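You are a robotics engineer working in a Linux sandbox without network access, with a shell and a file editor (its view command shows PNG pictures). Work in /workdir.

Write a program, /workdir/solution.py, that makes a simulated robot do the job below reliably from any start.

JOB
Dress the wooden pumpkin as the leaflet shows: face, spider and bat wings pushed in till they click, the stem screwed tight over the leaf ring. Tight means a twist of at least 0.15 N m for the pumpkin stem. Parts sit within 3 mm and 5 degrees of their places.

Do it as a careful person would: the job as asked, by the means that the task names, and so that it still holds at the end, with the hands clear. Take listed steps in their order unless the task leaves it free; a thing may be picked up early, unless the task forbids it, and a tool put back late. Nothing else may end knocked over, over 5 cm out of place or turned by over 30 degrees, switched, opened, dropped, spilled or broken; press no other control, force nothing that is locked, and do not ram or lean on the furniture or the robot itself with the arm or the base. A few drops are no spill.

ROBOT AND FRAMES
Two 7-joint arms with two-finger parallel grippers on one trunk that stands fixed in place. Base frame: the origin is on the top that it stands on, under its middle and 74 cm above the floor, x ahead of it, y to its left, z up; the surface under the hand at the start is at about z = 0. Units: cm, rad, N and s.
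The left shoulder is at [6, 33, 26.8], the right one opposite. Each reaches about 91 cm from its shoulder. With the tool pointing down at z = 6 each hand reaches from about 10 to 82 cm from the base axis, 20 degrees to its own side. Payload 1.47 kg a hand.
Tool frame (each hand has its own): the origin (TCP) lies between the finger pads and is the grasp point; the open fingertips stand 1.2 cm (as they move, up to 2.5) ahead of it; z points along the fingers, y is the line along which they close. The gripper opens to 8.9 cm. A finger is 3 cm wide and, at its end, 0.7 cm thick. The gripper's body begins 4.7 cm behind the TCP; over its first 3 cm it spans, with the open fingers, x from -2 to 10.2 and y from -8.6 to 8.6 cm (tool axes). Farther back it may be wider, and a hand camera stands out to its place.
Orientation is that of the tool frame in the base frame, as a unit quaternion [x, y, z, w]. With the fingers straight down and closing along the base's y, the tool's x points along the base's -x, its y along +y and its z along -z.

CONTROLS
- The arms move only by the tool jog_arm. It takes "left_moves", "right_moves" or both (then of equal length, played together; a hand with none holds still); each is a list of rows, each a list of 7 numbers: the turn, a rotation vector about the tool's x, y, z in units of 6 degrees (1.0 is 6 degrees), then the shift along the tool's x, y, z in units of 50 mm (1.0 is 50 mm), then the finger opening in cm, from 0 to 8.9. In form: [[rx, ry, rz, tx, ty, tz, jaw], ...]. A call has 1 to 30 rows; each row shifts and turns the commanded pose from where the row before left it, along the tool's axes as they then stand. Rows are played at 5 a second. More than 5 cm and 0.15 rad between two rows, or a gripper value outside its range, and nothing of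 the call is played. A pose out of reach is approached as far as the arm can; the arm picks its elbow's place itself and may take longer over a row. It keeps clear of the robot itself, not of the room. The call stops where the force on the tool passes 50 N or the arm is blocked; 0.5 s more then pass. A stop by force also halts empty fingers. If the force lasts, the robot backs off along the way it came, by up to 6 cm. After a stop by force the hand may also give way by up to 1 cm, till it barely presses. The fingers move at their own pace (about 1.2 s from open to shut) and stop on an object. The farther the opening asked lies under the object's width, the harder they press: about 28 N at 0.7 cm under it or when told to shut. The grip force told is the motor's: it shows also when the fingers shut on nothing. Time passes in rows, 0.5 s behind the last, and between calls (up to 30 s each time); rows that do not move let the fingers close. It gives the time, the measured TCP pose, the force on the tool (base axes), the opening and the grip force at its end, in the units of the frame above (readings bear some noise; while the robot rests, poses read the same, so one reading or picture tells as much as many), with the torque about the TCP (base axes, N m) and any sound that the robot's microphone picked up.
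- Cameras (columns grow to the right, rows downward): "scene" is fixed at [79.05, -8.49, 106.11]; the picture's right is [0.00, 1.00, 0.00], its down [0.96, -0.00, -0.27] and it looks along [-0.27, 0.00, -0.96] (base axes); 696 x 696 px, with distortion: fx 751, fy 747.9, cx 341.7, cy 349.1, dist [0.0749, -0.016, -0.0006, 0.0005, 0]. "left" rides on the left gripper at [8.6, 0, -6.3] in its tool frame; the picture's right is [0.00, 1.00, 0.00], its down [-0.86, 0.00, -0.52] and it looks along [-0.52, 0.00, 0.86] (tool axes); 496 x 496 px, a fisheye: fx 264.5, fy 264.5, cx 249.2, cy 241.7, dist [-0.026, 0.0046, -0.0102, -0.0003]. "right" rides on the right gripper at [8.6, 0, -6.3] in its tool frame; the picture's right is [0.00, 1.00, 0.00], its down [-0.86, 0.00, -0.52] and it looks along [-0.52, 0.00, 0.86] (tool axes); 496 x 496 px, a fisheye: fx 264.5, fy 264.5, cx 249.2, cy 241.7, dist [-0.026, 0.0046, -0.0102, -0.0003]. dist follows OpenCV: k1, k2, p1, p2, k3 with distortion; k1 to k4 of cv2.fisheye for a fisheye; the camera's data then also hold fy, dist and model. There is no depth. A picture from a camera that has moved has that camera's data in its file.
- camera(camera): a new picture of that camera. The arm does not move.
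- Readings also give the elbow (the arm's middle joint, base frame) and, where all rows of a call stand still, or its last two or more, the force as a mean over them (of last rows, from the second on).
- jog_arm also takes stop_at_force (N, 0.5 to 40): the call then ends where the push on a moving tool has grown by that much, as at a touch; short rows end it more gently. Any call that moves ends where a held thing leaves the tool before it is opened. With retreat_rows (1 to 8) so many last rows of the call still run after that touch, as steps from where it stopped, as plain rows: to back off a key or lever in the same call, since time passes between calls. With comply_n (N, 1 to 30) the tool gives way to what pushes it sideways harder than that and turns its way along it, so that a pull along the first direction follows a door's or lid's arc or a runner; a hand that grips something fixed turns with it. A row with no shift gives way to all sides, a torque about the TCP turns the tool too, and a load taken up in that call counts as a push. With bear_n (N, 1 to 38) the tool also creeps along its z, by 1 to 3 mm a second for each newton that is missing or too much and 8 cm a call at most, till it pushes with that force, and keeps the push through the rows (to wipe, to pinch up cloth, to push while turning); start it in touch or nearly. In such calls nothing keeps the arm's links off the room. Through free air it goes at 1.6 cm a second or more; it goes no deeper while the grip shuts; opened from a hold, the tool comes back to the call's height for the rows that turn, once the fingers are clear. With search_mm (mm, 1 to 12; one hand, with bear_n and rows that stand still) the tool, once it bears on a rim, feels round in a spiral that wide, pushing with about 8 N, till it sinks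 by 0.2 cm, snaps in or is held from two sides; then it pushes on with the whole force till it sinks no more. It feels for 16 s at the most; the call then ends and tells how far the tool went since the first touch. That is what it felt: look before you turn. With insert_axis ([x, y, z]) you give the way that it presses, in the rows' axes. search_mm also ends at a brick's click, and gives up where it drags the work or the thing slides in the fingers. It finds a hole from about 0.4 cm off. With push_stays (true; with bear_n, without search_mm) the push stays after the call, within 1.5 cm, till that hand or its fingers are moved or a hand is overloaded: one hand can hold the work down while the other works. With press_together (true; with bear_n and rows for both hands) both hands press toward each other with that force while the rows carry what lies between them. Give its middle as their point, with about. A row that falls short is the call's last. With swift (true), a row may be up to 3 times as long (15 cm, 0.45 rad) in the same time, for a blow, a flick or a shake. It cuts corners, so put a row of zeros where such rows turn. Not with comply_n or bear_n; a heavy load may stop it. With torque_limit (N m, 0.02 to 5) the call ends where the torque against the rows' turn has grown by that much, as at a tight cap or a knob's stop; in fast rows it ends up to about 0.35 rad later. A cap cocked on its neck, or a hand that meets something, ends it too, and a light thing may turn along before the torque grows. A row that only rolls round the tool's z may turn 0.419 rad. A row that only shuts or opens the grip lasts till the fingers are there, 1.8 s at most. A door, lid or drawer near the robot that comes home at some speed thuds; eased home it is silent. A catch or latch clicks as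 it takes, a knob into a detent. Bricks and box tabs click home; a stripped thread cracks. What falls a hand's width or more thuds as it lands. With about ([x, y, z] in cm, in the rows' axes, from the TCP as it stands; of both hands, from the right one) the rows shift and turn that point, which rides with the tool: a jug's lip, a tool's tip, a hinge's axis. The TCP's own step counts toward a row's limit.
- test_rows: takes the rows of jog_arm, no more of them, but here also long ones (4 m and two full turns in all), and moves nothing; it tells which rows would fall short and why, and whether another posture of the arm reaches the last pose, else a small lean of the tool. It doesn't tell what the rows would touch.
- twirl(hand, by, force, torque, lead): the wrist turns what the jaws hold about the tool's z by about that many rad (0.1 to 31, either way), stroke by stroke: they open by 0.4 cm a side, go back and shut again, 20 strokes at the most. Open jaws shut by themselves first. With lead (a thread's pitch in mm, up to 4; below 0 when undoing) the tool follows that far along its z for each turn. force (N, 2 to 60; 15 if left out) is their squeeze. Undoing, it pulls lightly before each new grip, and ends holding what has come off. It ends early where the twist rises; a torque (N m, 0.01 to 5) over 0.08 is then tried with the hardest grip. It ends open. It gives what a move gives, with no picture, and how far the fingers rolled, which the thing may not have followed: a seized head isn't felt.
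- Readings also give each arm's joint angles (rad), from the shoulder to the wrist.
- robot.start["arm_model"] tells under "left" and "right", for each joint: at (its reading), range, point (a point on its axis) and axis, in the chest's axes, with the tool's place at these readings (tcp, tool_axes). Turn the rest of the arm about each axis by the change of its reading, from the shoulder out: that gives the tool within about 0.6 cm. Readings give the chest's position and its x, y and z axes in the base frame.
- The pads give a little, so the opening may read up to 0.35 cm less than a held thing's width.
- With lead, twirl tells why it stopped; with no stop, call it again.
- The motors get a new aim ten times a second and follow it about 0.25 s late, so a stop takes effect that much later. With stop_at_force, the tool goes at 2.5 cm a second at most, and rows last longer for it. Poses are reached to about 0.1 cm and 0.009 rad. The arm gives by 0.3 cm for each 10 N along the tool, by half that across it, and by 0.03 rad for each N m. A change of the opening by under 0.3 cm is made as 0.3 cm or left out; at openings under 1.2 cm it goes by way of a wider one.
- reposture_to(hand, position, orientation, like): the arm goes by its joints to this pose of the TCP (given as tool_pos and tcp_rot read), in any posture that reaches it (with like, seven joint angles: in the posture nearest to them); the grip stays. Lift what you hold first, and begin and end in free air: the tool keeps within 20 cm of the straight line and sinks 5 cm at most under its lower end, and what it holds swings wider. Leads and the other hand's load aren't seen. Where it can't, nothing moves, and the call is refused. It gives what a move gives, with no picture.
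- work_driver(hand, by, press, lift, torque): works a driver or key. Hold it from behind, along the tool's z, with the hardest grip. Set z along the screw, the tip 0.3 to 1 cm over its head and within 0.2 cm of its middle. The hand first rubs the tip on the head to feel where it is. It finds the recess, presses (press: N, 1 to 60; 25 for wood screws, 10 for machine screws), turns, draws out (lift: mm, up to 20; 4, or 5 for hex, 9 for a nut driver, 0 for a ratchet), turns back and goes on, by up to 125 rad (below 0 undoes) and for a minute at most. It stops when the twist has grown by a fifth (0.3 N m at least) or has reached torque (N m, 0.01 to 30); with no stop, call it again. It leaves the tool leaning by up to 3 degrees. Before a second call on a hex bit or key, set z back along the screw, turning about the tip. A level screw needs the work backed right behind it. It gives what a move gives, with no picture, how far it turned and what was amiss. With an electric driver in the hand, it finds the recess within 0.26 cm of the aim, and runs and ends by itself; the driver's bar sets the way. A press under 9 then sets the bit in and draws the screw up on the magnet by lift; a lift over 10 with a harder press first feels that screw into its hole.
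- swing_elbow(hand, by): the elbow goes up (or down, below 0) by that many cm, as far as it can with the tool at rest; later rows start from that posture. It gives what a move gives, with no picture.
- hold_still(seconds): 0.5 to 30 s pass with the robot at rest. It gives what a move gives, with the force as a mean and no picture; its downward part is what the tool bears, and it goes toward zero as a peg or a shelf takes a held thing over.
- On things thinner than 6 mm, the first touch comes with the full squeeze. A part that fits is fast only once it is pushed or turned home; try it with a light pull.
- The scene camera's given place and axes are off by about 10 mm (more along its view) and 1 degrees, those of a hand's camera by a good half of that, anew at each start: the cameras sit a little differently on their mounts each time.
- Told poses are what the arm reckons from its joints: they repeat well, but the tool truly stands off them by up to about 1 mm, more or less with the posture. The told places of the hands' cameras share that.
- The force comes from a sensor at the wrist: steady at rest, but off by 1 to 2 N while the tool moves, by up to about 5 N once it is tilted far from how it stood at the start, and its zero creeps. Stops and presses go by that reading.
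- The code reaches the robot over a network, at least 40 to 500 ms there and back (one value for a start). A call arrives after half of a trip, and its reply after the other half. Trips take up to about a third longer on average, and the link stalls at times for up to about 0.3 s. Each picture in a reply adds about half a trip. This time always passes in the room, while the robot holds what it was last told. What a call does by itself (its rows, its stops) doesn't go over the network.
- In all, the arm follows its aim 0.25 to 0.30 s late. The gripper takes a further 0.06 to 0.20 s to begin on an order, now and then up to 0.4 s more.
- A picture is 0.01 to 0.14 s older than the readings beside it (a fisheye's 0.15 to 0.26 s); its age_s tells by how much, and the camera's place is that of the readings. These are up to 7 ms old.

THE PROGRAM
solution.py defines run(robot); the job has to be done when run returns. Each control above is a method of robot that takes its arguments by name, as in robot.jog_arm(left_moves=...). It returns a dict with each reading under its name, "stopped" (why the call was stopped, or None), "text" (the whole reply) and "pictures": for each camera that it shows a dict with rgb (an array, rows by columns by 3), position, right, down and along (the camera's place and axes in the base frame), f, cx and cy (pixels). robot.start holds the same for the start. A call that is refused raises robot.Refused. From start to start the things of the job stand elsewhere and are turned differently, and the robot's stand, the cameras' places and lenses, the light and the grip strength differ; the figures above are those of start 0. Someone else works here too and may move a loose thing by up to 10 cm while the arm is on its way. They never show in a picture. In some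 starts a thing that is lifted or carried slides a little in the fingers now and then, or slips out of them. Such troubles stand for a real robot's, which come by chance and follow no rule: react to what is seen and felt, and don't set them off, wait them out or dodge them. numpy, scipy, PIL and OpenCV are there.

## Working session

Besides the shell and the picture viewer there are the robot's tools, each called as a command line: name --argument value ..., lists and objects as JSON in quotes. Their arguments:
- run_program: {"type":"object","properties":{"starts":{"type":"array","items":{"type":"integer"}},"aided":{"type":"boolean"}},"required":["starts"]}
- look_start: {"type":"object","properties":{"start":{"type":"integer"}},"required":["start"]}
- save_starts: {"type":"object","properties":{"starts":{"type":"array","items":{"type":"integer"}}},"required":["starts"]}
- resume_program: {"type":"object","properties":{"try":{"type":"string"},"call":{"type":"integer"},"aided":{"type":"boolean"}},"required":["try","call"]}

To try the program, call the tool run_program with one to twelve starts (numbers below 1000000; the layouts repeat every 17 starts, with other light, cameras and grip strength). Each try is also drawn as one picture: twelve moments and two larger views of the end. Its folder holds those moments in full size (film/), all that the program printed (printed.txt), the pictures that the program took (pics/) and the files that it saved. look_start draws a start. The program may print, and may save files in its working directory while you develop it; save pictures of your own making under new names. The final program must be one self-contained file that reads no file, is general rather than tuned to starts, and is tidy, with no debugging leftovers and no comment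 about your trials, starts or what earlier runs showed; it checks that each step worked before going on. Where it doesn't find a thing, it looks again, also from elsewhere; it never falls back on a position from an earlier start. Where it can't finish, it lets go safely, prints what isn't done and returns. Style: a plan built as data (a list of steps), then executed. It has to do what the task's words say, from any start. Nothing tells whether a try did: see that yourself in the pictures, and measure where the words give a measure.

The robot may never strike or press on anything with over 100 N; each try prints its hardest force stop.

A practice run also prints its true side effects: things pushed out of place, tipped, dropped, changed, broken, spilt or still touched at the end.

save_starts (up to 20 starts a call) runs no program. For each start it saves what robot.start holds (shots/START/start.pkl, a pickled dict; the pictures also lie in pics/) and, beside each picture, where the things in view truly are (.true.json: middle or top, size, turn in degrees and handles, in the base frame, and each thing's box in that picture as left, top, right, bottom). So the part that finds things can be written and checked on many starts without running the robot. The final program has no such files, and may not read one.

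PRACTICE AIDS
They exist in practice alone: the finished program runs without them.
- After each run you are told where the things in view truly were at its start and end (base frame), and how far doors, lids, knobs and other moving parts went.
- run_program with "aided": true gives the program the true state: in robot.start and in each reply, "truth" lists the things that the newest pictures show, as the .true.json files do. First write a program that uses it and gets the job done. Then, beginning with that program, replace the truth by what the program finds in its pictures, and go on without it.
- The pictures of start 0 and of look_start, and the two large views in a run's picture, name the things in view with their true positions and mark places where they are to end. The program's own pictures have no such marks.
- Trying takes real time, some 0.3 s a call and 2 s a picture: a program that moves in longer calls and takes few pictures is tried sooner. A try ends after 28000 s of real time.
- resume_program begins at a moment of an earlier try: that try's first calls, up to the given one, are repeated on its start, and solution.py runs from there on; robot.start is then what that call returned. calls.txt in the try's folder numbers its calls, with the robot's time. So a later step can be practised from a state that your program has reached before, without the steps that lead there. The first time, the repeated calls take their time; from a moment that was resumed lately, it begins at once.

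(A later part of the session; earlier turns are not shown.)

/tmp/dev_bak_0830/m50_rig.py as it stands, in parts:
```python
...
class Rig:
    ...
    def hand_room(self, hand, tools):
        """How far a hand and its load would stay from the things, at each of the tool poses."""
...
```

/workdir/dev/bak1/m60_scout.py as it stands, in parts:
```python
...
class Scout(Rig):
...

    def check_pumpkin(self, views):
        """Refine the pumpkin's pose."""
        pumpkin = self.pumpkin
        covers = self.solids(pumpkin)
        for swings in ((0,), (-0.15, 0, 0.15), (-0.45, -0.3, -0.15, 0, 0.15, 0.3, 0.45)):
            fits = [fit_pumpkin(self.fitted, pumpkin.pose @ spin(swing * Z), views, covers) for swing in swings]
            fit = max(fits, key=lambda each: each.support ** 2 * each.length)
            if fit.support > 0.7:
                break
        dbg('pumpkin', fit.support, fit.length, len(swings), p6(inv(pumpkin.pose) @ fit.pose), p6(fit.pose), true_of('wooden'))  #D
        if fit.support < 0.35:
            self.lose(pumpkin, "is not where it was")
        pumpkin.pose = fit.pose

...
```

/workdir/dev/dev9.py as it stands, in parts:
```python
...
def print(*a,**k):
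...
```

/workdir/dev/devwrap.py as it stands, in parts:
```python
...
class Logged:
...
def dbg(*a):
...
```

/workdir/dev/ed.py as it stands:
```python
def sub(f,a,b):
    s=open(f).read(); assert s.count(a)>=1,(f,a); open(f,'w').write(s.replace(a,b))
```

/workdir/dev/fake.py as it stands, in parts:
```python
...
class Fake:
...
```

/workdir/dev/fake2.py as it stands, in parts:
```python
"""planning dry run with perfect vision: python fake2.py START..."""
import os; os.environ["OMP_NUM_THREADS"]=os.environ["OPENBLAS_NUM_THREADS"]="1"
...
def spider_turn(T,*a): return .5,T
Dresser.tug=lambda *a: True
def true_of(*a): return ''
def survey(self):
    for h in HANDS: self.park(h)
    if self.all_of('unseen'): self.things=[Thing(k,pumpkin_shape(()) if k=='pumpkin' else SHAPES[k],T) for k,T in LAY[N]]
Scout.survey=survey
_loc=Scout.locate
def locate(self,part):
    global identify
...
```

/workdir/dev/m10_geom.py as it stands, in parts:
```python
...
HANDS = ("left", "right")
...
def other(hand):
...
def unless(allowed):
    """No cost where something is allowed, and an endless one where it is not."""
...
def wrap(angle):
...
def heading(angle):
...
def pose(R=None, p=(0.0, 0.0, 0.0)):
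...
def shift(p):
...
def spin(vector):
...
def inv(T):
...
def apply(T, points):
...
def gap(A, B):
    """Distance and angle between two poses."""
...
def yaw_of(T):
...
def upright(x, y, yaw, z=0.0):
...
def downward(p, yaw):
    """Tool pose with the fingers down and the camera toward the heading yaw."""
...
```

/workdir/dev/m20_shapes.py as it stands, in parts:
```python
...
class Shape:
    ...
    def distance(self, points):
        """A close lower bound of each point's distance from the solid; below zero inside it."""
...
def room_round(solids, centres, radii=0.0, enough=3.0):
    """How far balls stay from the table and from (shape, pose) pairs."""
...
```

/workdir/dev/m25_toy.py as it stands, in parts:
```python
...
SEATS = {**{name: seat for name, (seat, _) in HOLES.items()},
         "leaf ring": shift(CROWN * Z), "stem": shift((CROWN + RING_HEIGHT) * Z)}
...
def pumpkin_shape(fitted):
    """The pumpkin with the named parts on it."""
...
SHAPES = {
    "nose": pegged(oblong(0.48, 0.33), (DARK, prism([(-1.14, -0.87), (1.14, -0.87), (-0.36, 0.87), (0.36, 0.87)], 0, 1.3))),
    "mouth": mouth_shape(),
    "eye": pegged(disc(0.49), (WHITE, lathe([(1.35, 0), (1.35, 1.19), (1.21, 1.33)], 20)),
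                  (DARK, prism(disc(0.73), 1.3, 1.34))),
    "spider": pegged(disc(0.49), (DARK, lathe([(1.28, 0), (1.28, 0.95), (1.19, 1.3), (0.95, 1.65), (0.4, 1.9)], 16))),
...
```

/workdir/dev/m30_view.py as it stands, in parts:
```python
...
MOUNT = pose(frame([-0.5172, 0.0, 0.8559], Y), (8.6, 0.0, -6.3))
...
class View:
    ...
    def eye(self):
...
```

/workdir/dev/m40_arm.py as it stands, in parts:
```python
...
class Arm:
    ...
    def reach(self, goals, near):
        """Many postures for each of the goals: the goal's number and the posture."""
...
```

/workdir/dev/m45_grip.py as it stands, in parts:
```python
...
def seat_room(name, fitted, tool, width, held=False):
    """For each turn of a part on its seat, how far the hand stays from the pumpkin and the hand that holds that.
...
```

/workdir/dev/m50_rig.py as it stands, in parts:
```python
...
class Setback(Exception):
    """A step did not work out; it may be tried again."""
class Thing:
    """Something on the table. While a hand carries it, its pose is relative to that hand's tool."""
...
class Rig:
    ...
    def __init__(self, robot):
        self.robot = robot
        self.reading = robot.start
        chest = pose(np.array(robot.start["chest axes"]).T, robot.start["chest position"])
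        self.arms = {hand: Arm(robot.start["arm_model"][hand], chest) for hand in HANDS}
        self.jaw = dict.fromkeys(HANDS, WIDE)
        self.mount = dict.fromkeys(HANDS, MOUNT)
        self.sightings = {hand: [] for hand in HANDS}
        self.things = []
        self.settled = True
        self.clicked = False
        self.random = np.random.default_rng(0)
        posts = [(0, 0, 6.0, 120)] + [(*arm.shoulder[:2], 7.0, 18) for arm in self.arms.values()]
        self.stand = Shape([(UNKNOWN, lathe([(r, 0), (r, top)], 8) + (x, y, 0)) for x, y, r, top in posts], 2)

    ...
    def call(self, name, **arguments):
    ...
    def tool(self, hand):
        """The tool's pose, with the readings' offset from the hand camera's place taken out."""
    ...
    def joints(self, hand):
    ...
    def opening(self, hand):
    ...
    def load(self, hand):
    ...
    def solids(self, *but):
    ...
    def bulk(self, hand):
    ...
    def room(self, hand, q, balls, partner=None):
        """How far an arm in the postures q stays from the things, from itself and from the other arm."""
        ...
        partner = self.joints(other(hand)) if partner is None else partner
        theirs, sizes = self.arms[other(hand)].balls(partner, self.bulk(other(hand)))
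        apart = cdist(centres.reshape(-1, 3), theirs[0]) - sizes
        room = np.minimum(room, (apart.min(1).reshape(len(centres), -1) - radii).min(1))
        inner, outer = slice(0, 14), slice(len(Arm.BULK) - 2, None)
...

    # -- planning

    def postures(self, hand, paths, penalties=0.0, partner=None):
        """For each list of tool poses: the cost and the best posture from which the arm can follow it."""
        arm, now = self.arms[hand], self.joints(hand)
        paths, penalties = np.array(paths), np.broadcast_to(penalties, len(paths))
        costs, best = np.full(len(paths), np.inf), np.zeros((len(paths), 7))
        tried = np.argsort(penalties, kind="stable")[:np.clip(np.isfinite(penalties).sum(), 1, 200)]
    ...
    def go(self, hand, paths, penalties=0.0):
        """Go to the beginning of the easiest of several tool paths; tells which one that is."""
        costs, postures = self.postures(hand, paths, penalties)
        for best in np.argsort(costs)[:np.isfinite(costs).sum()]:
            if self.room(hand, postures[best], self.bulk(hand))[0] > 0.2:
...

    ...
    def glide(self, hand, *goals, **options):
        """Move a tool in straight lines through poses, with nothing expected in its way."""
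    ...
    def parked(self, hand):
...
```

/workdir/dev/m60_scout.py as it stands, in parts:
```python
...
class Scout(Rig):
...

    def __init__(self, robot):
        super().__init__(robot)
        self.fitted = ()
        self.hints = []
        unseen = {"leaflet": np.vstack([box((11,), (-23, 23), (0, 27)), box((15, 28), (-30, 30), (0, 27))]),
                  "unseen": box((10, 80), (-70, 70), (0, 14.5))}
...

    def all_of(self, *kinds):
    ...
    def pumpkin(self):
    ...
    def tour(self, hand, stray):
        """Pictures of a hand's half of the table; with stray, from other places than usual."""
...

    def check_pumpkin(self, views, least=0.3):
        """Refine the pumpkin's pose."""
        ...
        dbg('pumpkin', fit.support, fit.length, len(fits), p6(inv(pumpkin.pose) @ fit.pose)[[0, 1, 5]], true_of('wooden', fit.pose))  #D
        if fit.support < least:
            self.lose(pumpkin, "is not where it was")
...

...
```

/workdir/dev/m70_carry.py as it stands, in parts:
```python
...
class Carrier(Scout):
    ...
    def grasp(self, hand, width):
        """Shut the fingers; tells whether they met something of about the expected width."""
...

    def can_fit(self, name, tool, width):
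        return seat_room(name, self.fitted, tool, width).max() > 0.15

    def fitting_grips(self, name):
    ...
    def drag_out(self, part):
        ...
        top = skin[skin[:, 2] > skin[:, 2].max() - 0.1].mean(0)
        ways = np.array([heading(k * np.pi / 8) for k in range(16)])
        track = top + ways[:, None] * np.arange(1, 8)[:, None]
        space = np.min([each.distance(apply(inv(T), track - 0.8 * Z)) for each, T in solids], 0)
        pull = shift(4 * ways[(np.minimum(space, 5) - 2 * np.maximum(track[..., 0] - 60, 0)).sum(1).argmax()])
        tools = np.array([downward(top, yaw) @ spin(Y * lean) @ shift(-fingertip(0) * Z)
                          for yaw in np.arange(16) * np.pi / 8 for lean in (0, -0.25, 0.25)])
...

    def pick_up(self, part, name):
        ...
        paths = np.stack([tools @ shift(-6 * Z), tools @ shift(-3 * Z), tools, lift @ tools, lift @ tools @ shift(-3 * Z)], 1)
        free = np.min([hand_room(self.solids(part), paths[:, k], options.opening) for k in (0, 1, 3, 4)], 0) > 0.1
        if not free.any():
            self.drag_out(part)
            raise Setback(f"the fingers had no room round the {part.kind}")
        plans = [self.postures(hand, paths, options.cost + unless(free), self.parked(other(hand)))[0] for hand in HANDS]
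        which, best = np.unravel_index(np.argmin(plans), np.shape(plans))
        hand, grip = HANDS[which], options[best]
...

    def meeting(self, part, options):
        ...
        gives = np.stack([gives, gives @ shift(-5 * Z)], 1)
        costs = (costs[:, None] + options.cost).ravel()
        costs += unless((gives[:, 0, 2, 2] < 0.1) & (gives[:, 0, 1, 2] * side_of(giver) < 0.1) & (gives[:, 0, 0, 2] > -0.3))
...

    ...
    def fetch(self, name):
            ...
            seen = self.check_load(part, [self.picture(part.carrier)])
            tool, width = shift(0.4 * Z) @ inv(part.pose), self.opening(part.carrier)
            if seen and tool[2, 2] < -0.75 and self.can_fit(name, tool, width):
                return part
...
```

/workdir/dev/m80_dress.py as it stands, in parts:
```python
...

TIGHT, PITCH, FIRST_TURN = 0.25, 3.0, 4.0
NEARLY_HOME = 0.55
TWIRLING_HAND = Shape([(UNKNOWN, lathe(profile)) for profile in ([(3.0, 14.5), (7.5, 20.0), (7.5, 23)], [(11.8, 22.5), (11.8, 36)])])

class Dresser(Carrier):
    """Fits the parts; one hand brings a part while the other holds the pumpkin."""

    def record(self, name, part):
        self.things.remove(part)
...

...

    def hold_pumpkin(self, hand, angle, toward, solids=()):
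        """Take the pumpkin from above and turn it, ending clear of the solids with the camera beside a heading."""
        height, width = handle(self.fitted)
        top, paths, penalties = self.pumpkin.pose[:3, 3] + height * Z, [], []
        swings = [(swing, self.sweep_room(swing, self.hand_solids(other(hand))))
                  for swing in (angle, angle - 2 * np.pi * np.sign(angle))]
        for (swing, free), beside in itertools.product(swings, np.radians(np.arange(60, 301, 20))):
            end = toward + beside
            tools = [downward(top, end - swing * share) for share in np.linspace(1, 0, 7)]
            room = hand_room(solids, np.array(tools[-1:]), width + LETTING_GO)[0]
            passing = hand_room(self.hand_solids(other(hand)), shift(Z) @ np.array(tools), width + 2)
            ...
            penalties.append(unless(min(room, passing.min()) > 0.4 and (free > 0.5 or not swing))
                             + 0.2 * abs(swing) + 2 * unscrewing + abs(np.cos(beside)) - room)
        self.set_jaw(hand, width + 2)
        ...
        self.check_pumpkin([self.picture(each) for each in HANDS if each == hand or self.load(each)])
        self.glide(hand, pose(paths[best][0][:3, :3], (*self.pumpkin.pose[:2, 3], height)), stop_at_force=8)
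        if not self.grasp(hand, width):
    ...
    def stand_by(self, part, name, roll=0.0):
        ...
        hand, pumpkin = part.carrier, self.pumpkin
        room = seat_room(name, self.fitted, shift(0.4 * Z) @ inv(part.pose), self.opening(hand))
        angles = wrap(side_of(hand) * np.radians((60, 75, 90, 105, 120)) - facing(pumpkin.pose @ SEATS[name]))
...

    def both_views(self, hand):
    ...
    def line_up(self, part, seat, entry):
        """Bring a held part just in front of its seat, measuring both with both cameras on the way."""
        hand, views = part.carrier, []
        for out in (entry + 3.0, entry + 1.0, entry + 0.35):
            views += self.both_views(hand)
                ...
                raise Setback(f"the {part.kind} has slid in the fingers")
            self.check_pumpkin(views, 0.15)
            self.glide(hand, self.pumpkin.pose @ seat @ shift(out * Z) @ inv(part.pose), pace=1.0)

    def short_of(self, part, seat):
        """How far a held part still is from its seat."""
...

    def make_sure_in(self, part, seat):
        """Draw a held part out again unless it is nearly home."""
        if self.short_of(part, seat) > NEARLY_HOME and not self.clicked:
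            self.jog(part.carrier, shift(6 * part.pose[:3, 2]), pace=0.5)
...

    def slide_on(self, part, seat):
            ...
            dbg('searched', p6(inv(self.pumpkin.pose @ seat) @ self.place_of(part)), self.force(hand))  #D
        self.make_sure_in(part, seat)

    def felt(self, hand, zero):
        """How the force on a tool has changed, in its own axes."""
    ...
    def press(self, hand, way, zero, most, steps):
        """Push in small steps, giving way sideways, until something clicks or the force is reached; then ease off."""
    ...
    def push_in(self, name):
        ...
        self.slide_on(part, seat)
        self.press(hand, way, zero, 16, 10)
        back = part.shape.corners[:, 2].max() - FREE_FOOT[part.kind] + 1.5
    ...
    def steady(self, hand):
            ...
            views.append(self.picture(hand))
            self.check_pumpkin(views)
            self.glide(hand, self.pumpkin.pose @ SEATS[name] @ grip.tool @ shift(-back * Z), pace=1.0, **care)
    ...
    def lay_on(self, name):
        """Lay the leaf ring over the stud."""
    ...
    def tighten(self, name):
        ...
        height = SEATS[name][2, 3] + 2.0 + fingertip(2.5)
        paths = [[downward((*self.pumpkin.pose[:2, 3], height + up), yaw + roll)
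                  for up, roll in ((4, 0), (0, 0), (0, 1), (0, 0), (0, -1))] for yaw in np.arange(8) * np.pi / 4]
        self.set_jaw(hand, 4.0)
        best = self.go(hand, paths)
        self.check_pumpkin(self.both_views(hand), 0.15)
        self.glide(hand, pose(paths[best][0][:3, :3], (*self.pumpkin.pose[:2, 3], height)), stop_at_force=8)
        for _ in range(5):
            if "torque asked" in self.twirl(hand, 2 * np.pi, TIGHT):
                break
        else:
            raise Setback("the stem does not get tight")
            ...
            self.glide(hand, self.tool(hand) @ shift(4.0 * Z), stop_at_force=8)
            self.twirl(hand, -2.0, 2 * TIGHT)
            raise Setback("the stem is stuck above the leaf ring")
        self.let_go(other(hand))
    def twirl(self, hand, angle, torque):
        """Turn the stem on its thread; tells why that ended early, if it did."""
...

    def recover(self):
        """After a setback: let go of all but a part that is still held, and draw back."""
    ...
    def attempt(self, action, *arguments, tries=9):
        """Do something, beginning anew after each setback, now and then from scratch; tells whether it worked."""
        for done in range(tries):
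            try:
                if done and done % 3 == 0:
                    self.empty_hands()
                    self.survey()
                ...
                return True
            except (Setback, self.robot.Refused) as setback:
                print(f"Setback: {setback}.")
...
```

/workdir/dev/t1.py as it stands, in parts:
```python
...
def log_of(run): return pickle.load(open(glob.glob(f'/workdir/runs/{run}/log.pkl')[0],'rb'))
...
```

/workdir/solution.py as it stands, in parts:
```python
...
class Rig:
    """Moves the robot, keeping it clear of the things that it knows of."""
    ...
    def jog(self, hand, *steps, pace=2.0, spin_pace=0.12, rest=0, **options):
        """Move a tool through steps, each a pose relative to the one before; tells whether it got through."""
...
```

```bash
cd /workdir/dev; cat > ap2.py <<'EOF'
from ed import sub
f='m50_rig.py'
sub(f,'''        self.clicked = False
        self.random''','''        self.clicked = False
        self.setbacks = 0
        self.random''')
sub(f,'''    # -- planning

''','''    # -- planning

    def whims(self, options):
        """Chance costs, so that a step is not tried in the same way again after a setback."""
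        return self.random.uniform(0, min(0.7 * self.setbacks, 3), len(options))

''')
sub(f,'''        costs, postures = self.postures(hand, paths, penalties)
        for best''','''        costs, postures = self.postures(hand, paths, penalties + self.whims(paths) / 2)
        for best''')
f='m70_carry.py'
sub(f,'''    def can_fit(self, name, tool, width):
        return seat_room(name, self.fitted, tool, width).max() > 0.15
''','''    def can_fit(self, name, tool, width, held=False):
        return seat_room(name, self.fitted, tool, width, held).max() > (-0.1 if held else 0.15)
''')
sub(f,'''        ways = np.array([heading(k * np.pi / 8) for k in range(16)])
        track = top + ways[:, None] * np.arange(1, 8)[:, None]
        space = np.min([each.distance(apply(inv(T), track - 0.8 * Z)) for each, T in solids], 0)
        pull = shift(4 * ways[(np.minimum(space, 5) - 2 * np.maximum(track[..., 0] - 60, 0)).sum(1).argmax()])
''','''        lengths = np.arange(10)
        pulls = np.array([np.outer(lengths, heading(k * np.pi / 8)) for k in range(16)])
        tracks = apply(part.pose, part.shape.corners) + pulls[:, :, None] + 0.4 * Z
        space = np.min([each.distance(apply(inv(T), tracks)).min(2) for each, T in solids], 0)
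        rubbing = np.maximum(np.minimum(space[:, :1], 0.3) - np.minimum.accumulate(space, 1), 0)
        edgeward = np.maximum(top[0] + pulls[..., 0] - max(top[0], 60), 0)
        merits = np.minimum(space, 3.5) - 0.1 * lengths - 5 * rubbing - 2 * edgeward - self.whims(pulls)[:, None]
        pull = shift(pulls[:, 2:].reshape(-1, 3)[merits[:, 2:].argmax()])
''')
sub(f,'''        free = np.min([hand_room(self.solids(part), paths[:, k], options.opening) for k in (0, 1, 3, 4)], 0) > 0.1
''','''        free = np.all([hand_room(self.solids(part), paths[:, k], options.opening) > least
                       for k, least in ((0, 0.35), (1, 0.1), (3, 0.1), (4, 0.1))], 0)
''')
sub(f,'''        plans = [self.postures(hand, paths, options.cost + unless(free), self.parked(other(hand)))[0] for hand in HANDS]
''','''        penalties = options.cost + unless(free) + self.whims(options)
        plans = [self.postures(hand, paths, penalties, self.parked(other(hand)))[0] for hand in HANDS]
''')
sub(f,'costs = (costs[:, None] + options.cost).ravel()','costs = (costs[:, None] + options.cost + self.whims(options)).ravel()')
sub(f,'''            tool, width = shift(0.4 * Z) @ inv(part.pose), self.opening(part.carrier)
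            if seen and tool[2, 2] < -0.75 and self.can_fit(name, tool, width):''','''            tool, width = inv(part.pose), self.opening(part.carrier)
            if seen and tool[2, 2] < -0.75 and self.can_fit(name, tool, width, held=True):''')
f='m60_scout.py'
sub(f,'def check_pumpkin(self, views, least=0.3):','def check_pumpkin(self, views):')
sub(f,'if fit.support < least:','if fit.support < 0.25:')
f='m80_dress.py'
sub(f,'self.check_pumpkin(views, 0.15)','self.check_pumpkin(views)')
sub(f,'self.check_pumpkin(self.both_views(hand), 0.15)','self.check_pumpkin(self.both_views(hand))')
sub(f,'seat_room(name, self.fitted, shift(0.4 * Z) @ inv(part.pose), self.opening(hand))','seat_room(name, self.fitted, inv(part.pose), self.opening(hand), held=True)')
EOF
python ap2.py; cat t2.py; grep -n "twirl" -A3 /workdir/runs/022_start26/dbg.txt | cut -c1-400 | head -40
```

```text
from t1 import *
def pics(run):
    """pictures of a dev run by call number"""
    S=pickle.load(open(f'/workdir/runs/{run}/states.pkl','rb')); M=S[max(S)]['mount']
    out={};last=None;n=min(k for k in S if True) if False else 0
    L=log_of(run)
    n0=int(open(f'/workdir/runs/{run}/dbg.txt').readline().split(']')[0][1:]); n=n0
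    for name,k,r,t in L:
        if name not in('start','refused'): n+=1
        if name=='camera':
            c=k['camera']
            if c=='scene': out[n]=r; continue
            v=View(r['pictures'][c],M[c]); v.cam=c; v.truth=r.get('truth') or []; v.last=last; v.n=n; v.opening=last[c+'_grip_width']
            v.covers=[(gripper(last[h+'_grip_width']),v.tool if h==c else toolT(last,h)) for h in HANDS]
            out[n]=v
        elif 'left_tool_pos' in r: last=r
    return out,S
def crop(v,point,radius=4,size=320,gamma=.7):
    point=np.asarray(point,float); c=v.pixels(point); half=radius/np.linalg.norm(point-v.eye)*v.focal[0]
    k=size/2/half; A=np.array([[k,0,size/2-k*c[0]],[0,k,size/2-k*c[1]]])
    im=cv2.warpAffine((255*(v.rgb/255.)**gamma).astype(np.uint8),A,(size,size),flags=cv2.INTER_CUBIC)
    cv2.putText(im,f'{v.n} {v.cam}',(3,14),0,.5,(0,255,255),1); return im
def tcp_of(v,hand): return np.array(v.last[hand+'_tool_pos'])
def calls(run,a,b,keys=('grip_width','grasp_force')):
    n=int(open(f'/workdir/runs/{run}/dbg.txt').readline().split(']')[0][1:])
    for name,k,r,t in log_of(run):
        if name not in('start','refused'): n+=1
        if a<=n<=b and 'left_tool_pos' in r:
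            print(n,name[:9],k.get('hand') or [x[0] for x in k if x.endswith('moves')],'t%.0f'%r['clock'],*[[r[h+'_'+x] for h in HANDS] for x in keys],(r['stopped'] or '')[:60])
def true_pumpkin(v):
    p=[t for t in v.truth if t['name']=='wooden pumpkin']
    return upright(*p[0]['centre'][:2],np.radians(p[0]['yaw']),p[0]['centre'][2]-7.1)@shift((0,-.1,0)) if p else None
def fitted_at(S,n): return S[max(k for k in S if k<n)]['fitted']
def stem_trace(run,a=0):
    n=int(open(f'/workdir/runs/{run}/dbg.txt').readline().split(']')[0][1:]); last=None; out=[]
    for name,k,r,t in log_of(run):
        if name not in('start','refused'): n+=1
        tr={t['name']:t for t in r.get('truth') or []}
        if n>=a and name=='camera' and 'wooden pumpkin' in tr and 'pumpkin stem' in tr:
            p,s=tr['wooden pumpkin'],tr['pumpkin stem']; cur=((s['yaw']-p['yaw'])%360,p['yaw'],s['centre'][2])
            if cur!=last and 14<cur[2]<16 and np.hypot(*np.subtract(p['centre'],s['centre'])[:2])<.5: out.append('%d: rel %d (p %d, z %.1f)'%(n,*cur))
            last=cur
    print(run,' | '.join(out))
231:[470]    <twirl> fingers rolled: 6.283 | strokes: 4
232:[471]    <twirl> fingers rolled: 6.283 | strokes: 4
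233:[472]    <twirl> fingers rolled: 2.67 | strokes: 4 | stopped: the twist at the wrist rose to the torque asked for
234-[475] stem seen 0.69 248.31 [0.1  0.05 0.12] TRUE [56.8, -2.5, 14.9] 133.0 0 TRUE [56.8, -2.6, 12.7] 115.0 0 TRUE [56.8, -2.5, 7.1] -5.0 0
235-[477] ===== 7 push_in spider t 1052 real 2094
236-[482] identify spider
--
338:[684]    <twirl> fingers rolled: 0.017 | strokes: 2 | stopped: the twist at the wrist rose to the torque asked for
339-[687] stem seen 0.64 164.92 [-0.   -0.03  0.31] TRUE [56.9, -2.6, 14.9] -149.0 0 TRUE [57.0, -2.6, 12.7] -169.0 0 TRUE [56.9, -2.6, 7.1] 72.0 0
340-[689] ===== 11 empty_hands t 1526 real 4132
341-[689] ===== 12 park left t 1526 real 4132
```

```bash
cd /workdir/dev; cat > ap3.py <<'EOF'
from ed import sub
f='m80_dress.py'
sub(f,'''TIGHT, PITCH, FIRST_TURN = 0.25, 3.0, 4.0
NEARLY_HOME = 0.55
''','''SNUG, TIGHT, PITCH, FIRST_TURN, STEM_FLATS = 0.2, 0.3, 3.0, 4.0, 8
ENTERED, NEARLY_HOME = 1.2, 0.55
''')
sub(f,'''    def record(self, name, part):''','''    def __init__(self, robot):
        super().__init__(robot)
        self.flat = None

    def record(self, name, part):''')
sub(f,'''    def hold_pumpkin(self, hand, angle, toward, solids=()):''','''    def on_top(self, height, yaw):
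        """A tool pose over the pumpkin; once the stem is tight, square to its flats, so that a grip does not undo it."""
        if self.flat is not None:
            yaw -= wrap(STEM_FLATS * (yaw - yaw_of(self.pumpkin.pose) - self.flat)) / STEM_FLATS
        return downward((*self.pumpkin.pose[:2, 3], height), yaw)

    def hold_pumpkin(self, hand, angle, toward, solids=()):''')
sub(f,'''        top, paths, penalties = self.pumpkin.pose[:3, 3] + height * Z, [], []
''','''        paths, penalties = [], []
''')
sub(f,'''            end = toward + beside
            tools = [downward(top, end - swing * share) for share in np.linspace(1, 0, 7)]
''','''            tools = [self.on_top(height, toward + beside - swing) @ spin(-a * Z) for a in np.linspace(0, swing, 7)]
''')
sub(f,'+ 2 * unscrewing + abs(np.cos(beside)) - room)','+ 2 * unscrewing + abs(np.cos(yaw_of(tools[-1]) - toward)) - room)')
sub(f,'self.glide(hand, pose(paths[best][0][:3, :3], (*self.pumpkin.pose[:2, 3], height)), stop_at_force=8)',
      'self.glide(hand, self.on_top(height, yaw_of(paths[best][0])), stop_at_force=8)')
sub(f,'''        hand, views = part.carrier, []
        for out in''','''        hand, views, planned = part.carrier, [], self.pumpkin.pose
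        for out in''')
sub(f,'''            self.check_pumpkin(views)
            self.glide(hand, self.pumpkin.pose @ seat @''','''            self.check_pumpkin(views)
            if gap(planned, self.pumpkin.pose)[1] > 0.3:
                raise Setback("the pumpkin has not turned as it should")
            self.glide(hand, self.pumpkin.pose @ seat @''')
sub(f,'''    def make_sure_in(self, part, seat):
        """Draw a held part out again unless it is nearly home."""
        if self.short_of(part, seat) > NEARLY_HOME and not self.clicked:''','''    def make_sure_in(self, part, seat, most):
        """Draw a held part out again unless it has come to a halt within a distance of its seat."""
        if not (self.clicked or -NEARLY_HOME < self.short_of(part, seat) < most):''')
sub(f,'''  #D
        self.make_sure_in(part, seat)
''','''  #D
        self.make_sure_in(part, seat, ENTERED)
''')
sub(f,'            self.make_sure_in(part, seat)\n','            self.make_sure_in(part, seat, NEARLY_HOME)\n')
sub(f,'self.press(hand, way, zero, 16, 10)','self.press(hand, way, zero, 16, 16)')
sub(f,'''        paths = [[downward((*self.pumpkin.pose[:2, 3], height + up), yaw + roll)
''','''        paths = [[self.on_top(height + up, yaw) @ spin(roll * Z)
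''')
sub(f,'''        for _ in range(5):
            if "torque asked" in self.twirl(hand, 2 * np.pi, TIGHT):
                break
''','''        snug = self.flat is not None
        for _ in range(7):
            if snug and self.wind(hand):
                break
            snug = "torque asked" in self.twirl(hand, 2 * np.pi, SNUG)
''')
sub(f,'''            self.twirl(hand, -2.0, 2 * TIGHT)
''','''            self.flat = None
            self.twirl(hand, -2.0, 2 * TIGHT)
''')
sub(f,'''    def recover(self):''','''    def wind(self, hand):
        """Grip the snug stem and turn it on in small steps; tells whether the twist was felt to rise far enough."""
        self.jog(hand, rest=2)
        zero = self.reading[f"{hand}_moment"][2]
        if not self.grasp(hand, 2.5):
            raise Setback("the fingers missed the stem")
        for _ in range(16):
            self.jog(hand, spin(0.025 * Z), rest=2)
            dbg('wind', self.reading[f"{hand}_moment"][2] - zero, self.opening(hand))  #D
            if self.reading[f"{hand}_moment"][2] - zero > TIGHT:
                self.flat = yaw_of(self.tool(hand)) - yaw_of(self.pumpkin.pose)
                return True
        return False

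    def recover(self):''')
sub(f,'''        for done in range(tries):
            try:
                if done and done % 3 == 0:''','''        for done in range(tries):
            self.setbacks = done
            try:
                if done and done % 3 == 0:''')
sub(f,'except (Setback, self.robot.Refused) as setback:','except (Setback, self.robot.Refused, ValueError, IndexError) as setback:')
EOF
python ap3.py
cat > a70.py <<'EOF'
from t2 import *
import glob,os
for run in sorted(os.listdir('/workdir/runs'))[:20]:
    try: L=log_of(run)
    except Exception as e: continue
    for i,(name,k,r,t) in enumerate(L):
        if name=='jog_arm':
            for h in HANDS:
                m=k.get(h+'_moves')
                if m and abs(r[h+'_moment'][2])>.12 and abs(sum(x[2] for x in m))>0.01 and all(abs(x[3])+abs(x[4])<1e-6 for x in m):
                    print(run,i,h,'roll',sum(x[2] for x in m)*6,r[h+'_moment'],r[h+'_grip_width'])
EOF
python a70.py | head -30
```

```text
013_start2 17 left roll 5.729577951308232 [-0.09, 0.3, 0.13] 2.6
013_start2 20 left roll 5.729577951308232 [-0.09, 0.36, 0.13] 2.56
013_start2 32 left roll 5.729577951308232 [0.04, 0.39, 0.22] 2.44
017_start2 16 left roll -2.5783100780887045 [-0.13, 0.12, -0.2] 2.4
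017_start2 19 left roll -2.5783100780887045 [-0.12, 0.06, -0.26] 2.4
017_start2 94 left roll 3.4377467707849387 [0.04, 0.07, 0.25] 2.52
017_start2 97 left roll 3.4377467707849387 [-0.07, 0.07, 0.32] 2.56
017_start2 100 left roll 3.4377467707849387 [-0.02, -0.01, 0.3] 2.56
017_start2 103 left roll 3.4377467707849387 [-0.01, 0.03, 0.3] 2.6
017_start2 106 left roll 3.4377467707849387 [0.02, -0.01, 0.27] 2.6
017_start2 109 left roll 3.4377467707849387 [-0.06, 0.07, 0.21] 2.6
017_start2 112 left roll 3.4377467707849387 [0.04, 0.03, 0.19] 2.56
017_start2 115 left roll 3.4377467707849387 [0.02, 0.07, 0.14] 2.56
017_start2 127 left roll 3.4377467707849387 [-0.04, 0.03, 0.25] 2.4
017_start2 130 left roll 3.4377467707849387 [-0.01, 0.01, 0.41] 2.44
017_start2 133 left roll 3.4377467707849387 [0.0, -0.06, 0.46] 2.48
```

```bash
cd /workdir/dev; python - <<'EOF'
from ed import sub
sub('fake2.py','''    if self.all_of('unseen'): self.things=''','''    if self.all_of('unseen'):
        for h in HANDS:
            self.mount[h]=MOUNT.copy(); _print('tour',h,len(self.tour(h,0)),end='; ')
        self.things=''')
sub('fake2.py','''Dresser.tug=lambda *a: True''','''Dresser.tug=lambda *a: True
def wind(self,h): self.jaw[h]=0.; self.flat=yaw_of(self.tool(h))-yaw_of(self.pumpkin.pose)+.1*N*(self.flat is None); return True
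Dresser.wind=wind''')
EOF
(timeout 560 python fake2.py 17 18 19 20 21 22 23 24 25 > o1.txt 2>&1 &) ; timeout 560 python fake2.py 26 27 28 29 30 31 32 33 > o2.txt 2>&1; sleep 5; cat o1.txt o2.txt
```

```text
--- 17
tour left 4; tour right 4; real 79 s, in calls 2 s, pictures 179
unreachable 0 picks 9 meet 5
--- 18
tour left 4; tour right 4; real 73 s, in calls 1 s, pictures 177
unreachable 0 picks 9 meet 5
--- 19
tour left 4; tour right 4; real 70 s, in calls 2 s, pictures 158
unreachable 0 picks 9 meet 2
--- 20
Setback: the right arm finds no free way.
tour left 4; tour right 4; real 72 s, in calls 2 s, pictures 164
unreachable 0 picks 9 meet 3
--- 21
tour left 4; tour right 4; real 72 s, in calls 2 s, pictures 165
unreachable 0 picks 9 meet 3
--- 22
tour left 4; tour right 4; real 74 s, in calls 2 s, pictures 170
unreachable 0 picks 10 meet 3
--- 23
tour left 4; tour right 4; real 74 s, in calls 2 s, pictures 170
unreachable 0 picks 9 meet 4
--- 26
tour left 4; tour right 4; real 84 s, in calls 2 s, pictures 184
unreachable 0 picks 10 meet 5
--- 27
tour left 4; tour right 4; real 77 s, in calls 2 s, pictures 179
unreachable 0 picks 9 meet 5
--- 28
tour left 4; tour right 4; Setback: the left arm finds no free way.
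real 85 s, in calls 2 s, pictures 186
unreachable 0 picks 11 meet 5
--- 29
tour left 4; tour right 4; Setback: the fingers had no room round the nose.
real 76 s, in calls 2 s, pictures 175
unreachable 0 picks 9 meet 4
--- 30
tour left 4; tour right 4; real 76 s, in calls 2 s, pictures 179
unreachable 0 picks 9 meet 5
--- 31
tour left 4; tour right 4; Setback: the right arm cannot get there.
Setback: the right arm cannot get there.
Setback: the right arm cannot get there.
Not done: lay the leaf ring over the stud.
Not done: set the stem on its thread.
Not done: screw the stem tight.
Not done: push the spider in.
Not done: push the first wing in.
Not done: push the second wing in.
Not done: make sure that the stem is still tight after serving as a handle.
real 41 s, in calls 1 s, pictures 85
unreachable 0 picks 5 meet 2
--- 32
tour left 4; tour right 4; real 77 s, in calls 2 s, pictures 172
unreachable 0 picks 9 meet 4
```

```bash
cd /workdir/dev; for n in 20 28 31; do echo == $n; grep -B6 SETBACK /tmp/fk/$n/dbg.txt | cut -c1-200; done; cat fake.py; python - <<'EOF'
import pickle,numpy as np
np.set_printoptions(precision=2,suppress=True,linewidth=170)
for s in range(17):
    d=pickle.load(open(f'/workdir/shots/{s}/start.pkl','rb'))
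    print(s,d['left_tool_pos'],np.array(d['left_joint angles']),d['right_tool_pos'],np.array(d['right_joint angles']))
EOF
```

```text
== 20
[0] ===== 0 push_in nose t 0 real 0
[1] SETBACK the right arm finds no free way attempt push_in fetch survey park travel route
== 28
[361] stem seen 0.90 200 [0. 0. 0.]   
[363] ===== 7 push_in spider t 444 real 61
[368] identify spider
[370] identify spider spider 1.00/0.90 103
[370] ways spider 0 99.0 27 4.8 30 10.3
[370] pick left 5.44 4.82 fit False pass True 0.98 2.38 [ 1. -0.  0.] lean 13 
[373] SETBACK the left arm finds no free way attempt push_in fetch pick_up go travel route
== 31
[222] identify ring ring 1.00/0.90 0
[222] ways ring 40 1.6 0 99.0 40 10.1
[222] pick left 1.58 1.56 fit True pass False 5.64 7.04 [ 0.  0. -1.] lean 0 
[225] follow 0.90 200 [0. 0. 0. 0. 0. 0.]
[227] follow 0.90 200 [0. 0. 0. 0. 0. 0.]
[231] load ring 0.90 200 True [-0. -0. -0.] 
[233] SETBACK the right arm cannot get there attempt lay_on bring_over_stud steady go
[237] load ring 0.90 200 True [0. 0. 0.] 
[238] SETBACK the right arm cannot get there attempt lay_on bring_over_stud steady go
[242] load ring 0.90 200 True [0. 0. 0.] 
[243] SETBACK the right arm cannot get there attempt lay_on bring_over_stud steady go
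"""kinematic stand-in for dry runs: python fake.py START"""
import sys,os,json,glob
exec(open('/workdir/solution.py').read())
class Fake:
    class Refused(Exception): pass
    def __init__(s,n):
        s.start=pickle.load(open(f'/workdir/shots/{n}/start.pkl','rb'))
        T={}
        for f in glob.glob(f'/workdir/shots/{n}/pics/*.true.json'):
            for t in json.load(open(f)).get('things') or []: T[t['name'],tuple(t['centre'])]=t
        s.start['truth']=list(T.values())
        s.arms=Rig(s).arms; s.q={h:np.array(s.start[h+'_joint angles']) for h in HANDS}; s.w=dict.fromkeys(HANDS,8.8); s.t=0
    def rd(s):
        r={'stopped':None,'text':'','clock':s.t}
        for h in HANDS:
            T=s.arms[h].forward(s.q[h])[0]
            r.update({h+'_tool_pos':T[:3,3],h+'_tcp_rot':Rotation.from_matrix(T[:3,:3]).as_quat(),h+'_joint angles':s.q[h],h+'_grip_width':s.w[h],h+'_contact_force':np.zeros(3),h+'_moment':np.zeros(3),h+'_grasp_force':0})
        return r
    def reposture_to(s,hand,like,**k): s.t+=1.5+np.abs(s.q[hand]-like).max(); s.q[hand]=np.array(like); return s.rd()
    def hold_still(s,**k): s.t+=1.1; return s.rd()
    def twirl(s,**k): return s.rd()
    def jog_arm(s,**k):
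        for h in HANDS:
            T=s.arms[h].forward(s.q[h])[0]
            for r in k.get(h+'_moves',[]):
                T=T@pose(turn(np.radians(6)*np.array(r[:3])),5*np.array(r[3:6])); q,ok=s.arms[h].solve(T,s.q[h][None],8); s.q[h]=q[0]; s.w[h]=r[6] or 1.8; s.t+=.2
                if not ok[0]: dbg('FAKE unreachable')
        s.t+=.7; return s.rd()
    def camera(s,camera):
        p=dict(s.start['pictures'][camera])
        if camera in HANDS:
            T=s.arms[camera].forward(s.q[camera])[0]@MOUNT; p.update(position=T[:3,3],right=T[:3,0],down=T[:3,1],along=T[:3,2])
        return {'pictures':{camera:p},'text':'','truth':s.start['truth']}
if __name__=='__main__':
    os.makedirs('/tmp/fk',exist_ok=True); os.chdir('/tmp/fk'); open('dbg.txt','w')
    run(Fake(int(sys.argv[1]))); print(open('dbg.txt').read()[-int(sys.argv[2]) if sys.argv[2:] else -1500:])
0 [38.6, 6.35, 31.61] [ 0.81 -0.2  -0.11  2.   -0.02  1.34 -2.44] [34.33, -31.02, 39.02] [ 1.26 -0.92 -0.61  2.09 -0.49  1.84 -2.43]
1 [38.14, 8.81, 35.85] [ 0.65 -0.25 -0.01  1.93 -0.    1.46 -2.5 ] [37.61, -27.01, 36.15] [ 1.29 -0.78 -0.69  2.11 -0.47  1.67 -2.43]
2 [44.16, 13.89, 29.09] [ 1.32 -0.25 -0.77  2.05 -0.18  1.28 -2.52] [35.25, -17.15, 32.5] [ 1.06 -0.56 -0.42  2.22 -0.22  1.44 -2.42]
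3 [31.77, 4.59, 40.0] [ 0.71 -0.29  0.1   1.84  0.03  1.59 -2.33] [43.09, -36.75, 31.21] [-1.11 -0.56  0.79  2.14  0.39  1.43  2.67]
4 [36.16, 14.99, 31.07] [ 1.07 -0.49 -0.43  2.22 -0.2   1.37 -2.41] [35.16, -17.31, 34.09] [ 1.08 -0.56 -0.43  2.18 -0.23  1.49 -2.41]
5 [43.25, 16.35, 29.01] [ 0.69 -0.25 -0.24  2.11 -0.06  1.27 -2.67] [42.43, -25.22, 32.43] [ 1.55 -0.79 -0.92  2.08 -0.6   1.6  -2.36]
6 [31.82, 3.74, 39.99] [ 0.69 -0.27  0.13  1.82  0.03  1.59 -2.33] [35.04, -30.18, 35.41] [ 1.28 -0.95 -0.66  2.19 -0.53  1.76 -2.4 ]
7 [38.3, 8.23, 36.3] [ 0.74 -0.24 -0.07  1.9  -0.02  1.47 -2.47] [34.95, -30.37, 36.44] [ 1.29 -0.95 -0.65  2.16 -0.53  1.78 -2.4 ]
8 [38.4, 7.62, 36.79] [ 0.81 -0.22 -0.13  1.87 -0.03  1.49 -2.45] [38.03, -26.34, 32.09] [ 1.26 -0.78 -0.72  2.23 -0.48  1.56 -2.43]
9 [31.62, 4.93, 37.87] [ 0.66 -0.32  0.14  1.93  0.04  1.53 -2.35] [32.21, -22.33, 37.02] [ 1.08 -0.74 -0.42  2.19 -0.28  1.65 -2.41]
10 [41.81, 19.88, 31.58] [ 0.67 -0.35 -0.27  2.12 -0.09  1.35 -2.7 ] [36.28, -14.77, 34.58] [ 1.03 -0.46 -0.38  2.11 -0.16  1.47 -2.43]
11 [35.64, 16.43, 38.65] [ 1.06 -0.49 -0.39  2.01 -0.18  1.59 -2.44] [34.68, -18.3, 37.84] [ 1.1  -0.58 -0.43  2.08 -0.23  1.6  -2.41]
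12 [38.13, 8.85, 39.2] [ 0.82 -0.24 -0.15  1.82 -0.04  1.56 -2.46] [41.81, -19.87, 31.12] [ 1.41 -0.55 -0.83  2.12 -0.4   1.43 -2.42]
13 [31.84, 3.64, 37.5] [ 0.77 -0.28  0.07  1.91  0.02  1.51 -2.31] [36.67, -28.33, 35.27] [ 1.26 -0.85 -0.68  2.17 -0.49  1.68 -2.43]
14 [37.53, 11.24, 34.11] [ 0.68 -0.32 -0.06  2.04 -0.02  1.42 -2.52] [35.84, -15.67, 33.97] [ 1.03 -0.5  -0.38  2.15 -0.18  1.46 -2.43]
15 [36.91, 13.02, 39.91] [ 1.1  -0.38 -0.4   1.89 -0.14  1.6  -2.42] [36.97, -13.01, 33.36] [ 0.99 -0.4  -0.33  2.11 -0.13  1.42 -2.44]
16 [36.41, 14.42, 39.45] [ 1.05 -0.42 -0.37  1.94 -0.15  1.6  -2.44] [35.62, -16.34, 32.14] [ 1.06 -0.53 -0.42  2.22 -0.21  1.42 -2.42]
```

```bash
cd /workdir/dev; cat > t4.py <<'EOF'
exec(open('/workdir/dev/t3.py').read())
def fk(n,call):
    """a Dresser on the stand-in from the state of a dry run"""
    global ROBOT,N
    N=n
    S=pickle.load(open(f'/tmp/fk/{n}/states.pkl','rb')); s=S[max(k for k in S if k<=call)]
    ROBOT=Logged(Fake(n%17)); d=Dresser(ROBOT)
    d.fitted=s['fitted']; d.mount=s['mount']; d.things=[]
    for kind,T,c in [x for x in s['things'] if x[0]!='unseen']:
        t=Thing(kind,pumpkin_shape(d.fitted) if kind=='pumpkin' else SHAPES[kind],T); t.carrier=c; d.things.append(t)
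    for h in HANDS: ROBOT.r.q[h]=d.parked(h)
    d.call('hold_still'); return d
def why(d,hand,q,balls=None,partner=None):
    balls=BARE if balls is None else balls
    centres,radii=d.arms[hand].balls(q,balls); out=[]
    for t in d.things:
        if t.carrier is None:
            r=room_round([(t.shape,t.pose)],centres[:,1:]+0*Z,radii[1:])[0]
            if r.min()<2: out.append('%s %.1f@%d'%(t.kind,r.min(),r.argmin()+1))
    r=room_round([(d.stand,np.eye(4))],centres[:,6:],radii[6:])[0]; out.append('stand %.1f'%r.min())
    theirs,sizes=d.arms[other(hand)].balls(d.joints(other(hand)) if partner is None else partner,d.bulk(other(hand)))
    a=cdist(centres[0],theirs[0])-sizes-radii[:,None]; out.append('other %.1f@%s'%(a.min(),tuple(map(int,np.unravel_index(a.argmin(),a.shape)))))
    return '%.1f: '%d.room(hand,q,balls,partner)[0]+', '.join(out)
EOF
cat > a71.py <<'EOF'
exec(open('t4.py').read())
d=fk(31,222)
for t in d.things: _print(t.kind,t.pose[:3,3],np.degrees(yaw_of(t.pose)).round())
_go=Rig.go
def go(self,hand,paths,pen=0.):
    try: return _go(self,hand,paths,pen)
    except Setback:
        paths=np.array(paths); _print(pen)
        w,q=self.arms[hand].reach(paths[:,0],self.joints(hand))
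        for i,x in zip(w,q):
            if np.isfinite(pen[i]): _print(i,paths[i,0,:3,3],paths[i,0,:3,2],paths[i,0,:3,0],x,why(self,hand,x))
        raise
Rig.go=go
try: d.lay_on('leaf ring')
except Setback as e: _print(e)
EOF
python a71.py 2>&1 | cut -c1-220 | head -60
```

```text
leaflet [23.18 -4.03  0.11] 96.0
bin [34.51 58.67  0.13] 90.0
pumpkin [52.63  9.08  0.  ] 0.0
board [49.99 34.38  0.  ] 88.0
board [ 51.83 -15.66   0.  ] 91.0
ring [50.88 29.8   2.25] -152.0
stem [42.44 30.06  2.21] -67.0
spider [ 50.73 -11.18   2.21] 90.0
wing [ 44.91 -20.33   2.17] 92.0
wing [41.7  40.18  2.24] 88.0
identify ring
identify ring ring 1.00/0.90 0
ways ring 40 1.6 0 99.0 40 10.1
pick left 1.58 1.56 fit True pass False 5.64 7.04 [ 0. -0. -1.] lean 0 
follow 0.90 200 [0. 0. 0. 0. 0. 0.]
follow 0.90 200 [0. 0. 0. 0. 0. 0.]
load ring 0.90 200 True [-0. -0.  0.] 
[inf inf inf inf]
the right arm cannot get there
```

```bash
cd /workdir/dev; cat > a71.py <<'EOF'
exec(open('t4.py').read())
for n in (31,30,32,17,18,19):
    d=fk(n,190)
    o=d.fitting_grips('mouth')
    for t in d.things:
        if t.kind in('pumpkin','board'): _print(t.kind,t.pose[:3,3],np.degrees(yaw_of(t.pose)).round(),end='; ')
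    _print()
    for yaw in (0,np.pi):
        P=upright(*d.pumpkin.pose[:2,3],yaw)
        tools=P@SEATS['mouth']@o.tool
        for g,T in zip(o,tools):
            _print(g.tool[:3,2],g.tool[:3,0],g.tool[:3,3],'%.2f'%g.cost,g.opening,hand_room([(TWIRLING_HAND,P)],T[None],g.opening),*['%s %.1f'%(t.kind,r) for t in d.things if t.kind!='pumpkin' for r in hand_room([(t.shape,t.pose)],T[None],g.opening) if r<1.5])
EOF
python a71.py 2>&1 | cut -c1-220 | head -60; cat o1.txt o2.txt | grep -A3 -- '--- \(24\|25\|33\)'
```

```text
pumpkin [52.63  9.08  0.  ] 0.0; board [49.99 34.38  0.  ] 88.0; board [ 51.83 -15.66   0.  ] 91.0; 
[ 0. -0. -1.] [ 0.  1. -0.] [0.   0.6  2.48] -0.16 6.98 [0.22]
[ 0.    0.26 -0.97] [0.   0.97 0.26] [0.   0.65 2.77] 0.80 6.98 [1.59] board 1.2 spider -0.2
[ 0.   -0.26 -0.97] [-0.   -0.97  0.26] [0.   0.55 2.77] 0.80 6.98 [2.] board 1.4 spider 0.0
[ 0.   -0.5  -0.87] [-0.   -0.87  0.5 ] [0.   0.75 2.91] 1.75 6.98 [-0.39]
[ 0. -0. -1.] [ 0.  1. -0.] [0.   0.6  2.48] -0.16 6.98 [0.22]
[ 0.    0.26 -0.97] [0.   0.97 0.26] [0.   0.65 2.77] 0.80 6.98 [1.59] board 1.2 ring 0.2
[ 0.   -0.26 -0.97] [-0.   -0.97  0.26] [0.   0.55 2.77] 0.80 6.98 [2.] board 1.4 ring 0.4
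[ 0.   -0.5  -0.87] [-0.   -0.87  0.5 ] [0.   0.75 2.91] 1.75 6.98 [-0.39]
pumpkin [49.65 -0.13  0.  ] 150.0; board [51.99 23.15  0.  ] 90.0; board [ 51.88 -26.93   0.  ] 90.0; 
[ 0. -0. -1.] [ 0.  1. -0.] [0.   0.6  2.48] -0.16 6.98 [0.22]
[ 0.    0.26 -0.97] [0.   0.97 0.26] [0.   0.65 2.77] 0.80 6.98 [1.59] board 1.2
[ 0.   -0.26 -0.97] [-0.   -0.97  0.26] [0.   0.55 2.77] 0.80 6.98 [2.] board 1.4
[ 0.   -0.5  -0.87] [-0.   -0.87  0.5 ] [0.   0.75 2.91] 1.75 6.98 [-0.39]
[ 0. -0. -1.] [ 0.  1. -0.] [0.   0.6  2.48] -0.16 6.98 [0.22]
[ 0.    0.26 -0.97] [0.   0.97 0.26] [0.   0.65 2.77] 0.80 6.98 [1.59] board 1.2 ring 0.2 stem 1.0
[ 0.   -0.26 -0.97] [-0.   -0.97  0.26] [0.   0.55 2.77] 0.80 6.98 [2.] board 1.4 ring 0.5
[ 0.   -0.5  -0.87] [-0.   -0.87  0.5 ] [0.   0.75 2.91] 1.75 6.98 [-0.39]
pumpkin [56.21  8.88  0.  ] 15.0; board [51.36 31.8   0.  ] 90.0; board [ 53.54 -14.59   0.  ] 92.0; 
[ 0. -0. -1.] [ 0.  1. -0.] [0.   0.6  2.48] -0.16 6.98 [0.22]
[ 0.    0.26 -0.97] [0.   0.97 0.26] [0.   0.65 2.77] 0.80 6.98 [1.59] board 1.2 spider 0.9
[ 0.   -0.26 -0.97] [-0.   -0.97  0.26] [0.   0.55 2.77] 0.80 6.98 [2.] board 1.4
[ 0.   -0.5  -0.87] [-0.   -0.87  0.5 ] [0.   0.75 2.91] 1.75 6.98 [-0.39]
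[ 0. -0. -1.] [ 0.  1. -0.] [0.   0.6  2.48] -0.16 6.98 [0.22]
[ 0.    0.26 -0.97] [0.   0.97 0.26] [0.   0.65 2.77] 0.80 6.98 [1.59] board 1.2 ring 0.2
[ 0.   -0.26 -0.97] [-0.   -0.97  0.26] [0.   0.55 2.77] 0.80 6.98 [2.] board 1.4 ring 0.9
[ 0.   -0.5  -0.87] [-0.   -0.87  0.5 ] [0.   0.75 2.91] 1.75 6.98 [-0.39]
pumpkin [52.68 -3.55  0.  ] 0.0; board [51.93 23.13  0.  ] 90.0; board [ 51.68 -27.8    0.  ] 92.0; 
[ 0. -0. -1.] [ 0.  1. -0.] [0.   0.6  2.48] -0.16 6.98 [0.22]
[ 0.    0.26 -0.97] [0.   0.97 0.26] [0.   0.65 2.77] 0.80 6.98 [1.59] board 1.2
[ 0.   -0.26 -0.97] [-0.   -0.97  0.26] [0.   0.55 2.77] 0.80 6.98 [2.] board 1.4
[ 0.   -0.5  -0.87] [-0.   -0.87  0.5 ] [0.   0.75 2.91] 1.75 6.98 [-0.39]
[ 0. -0. -1.] [ 0.  1. -0.] [0.   0.6  2.48] -0.16 6.98 [0.22]
[ 0.    0.26 -0.97] [0.   0.97 0.26] [0.   0.65 2.77] 0.80 6.98 [1.59] board 1.2 ring 0.3
[ 0.   -0.26 -0.97] [-0.   -0.97  0.26] [0.   0.55 2.77] 0.80 6.98 [2.] board 1.4 ring 0.5
[ 0.   -0.5  -0.87] [-0.   -0.87  0.5 ] [0.   0.75 2.91] 1.75 6.98 [-0.39]
pumpkin [48.65 -0.7   0.  ] 15.0; board [51.94 28.04  0.  ] 90.0; board [ 51.94 -22.09   0.  ] 90.0; 
[ 0. -0. -1.] [ 0.  1. -0.] [0.   0.6  2.48] -0.16 6.98 [0.22]
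[ 0.    0.26 -0.97] [0.   0.97 0.26] [0.   0.65 2.77] 0.80 6.98 [1.59] board 1.2 wing -0.3
[ 0.   -0.26 -0.97] [-0.   -0.97  0.26] [0.   0.55 2.77] 0.80 6.98 [2.] board 1.4
[ 0.   -0.5  -0.87] [-0.   -0.87  0.5 ] [0.   0.75 2.91] 1.75 6.98 [-0.39]
[ 0. -0. -1.] [ 0.  1. -0.] [0.   0.6  2.48] -0.16 6.98 [0.22]
[ 0.    0.26 -0.97] [0.   0.97 0.26] [0.   0.65 2.77] 0.80 6.98 [1.59] board 1.2
[ 0.   -0.26 -0.97] [-0.   -0.97  0.26] [0.   0.55 2.77] 0.80 6.98 [2.] board 1.4 ring 1.2 stem 1.3
[ 0.   -0.5  -0.87] [-0.   -0.87  0.5 ] [0.   0.75 2.91] 1.75 6.98 [-0.39]
pumpkin [48.65 -0.7   0.  ] 15.0; board [51.94 28.04  0.  ] 90.0; board [ 51.94 -22.09   0.  ] 90.0; 
[ 0. -0. -1.] [ 0.  1. -0.] [0.   0.6  2.48] -0.16 6.98 [0.22]
[ 0.    0.26 -0.97] [0.   0.97 0.26] [0.   0.65 2.77] 0.80 6.98 [1.59] board 1.2 wing -0.3
[ 0.   -0.26 -0.97] [-0.   -0.97  0.26] [0.   0.55 2.77] 0.80 6.98 [2.] board 1.4
[ 0.   -0.5  -0.87] [-0.   -0.87  0.5 ] [0.   0.75 2.91] 1.75 6.98 [-0.39]
[ 0. -0. -1.] [ 0.  1. -0.] [0.   0.6  2.48] -0.16 6.98 [0.22]
[ 0.    0.26 -0.97] [0.   0.97 0.26] [0.   0.65 2.77] 0.80 6.98 [1.59] board 1.2
[ 0.   -0.26 -0.97] [-0.   -0.97  0.26] [0.   0.55 2.77] 0.80 6.98 [2.] board 1.4 ring 1.2 stem 1.3
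[ 0.   -0.5  -0.87] [-0.   -0.87  0.5 ] [0.   0.75 2.91] 1.75 6.98 [-0.39]
```

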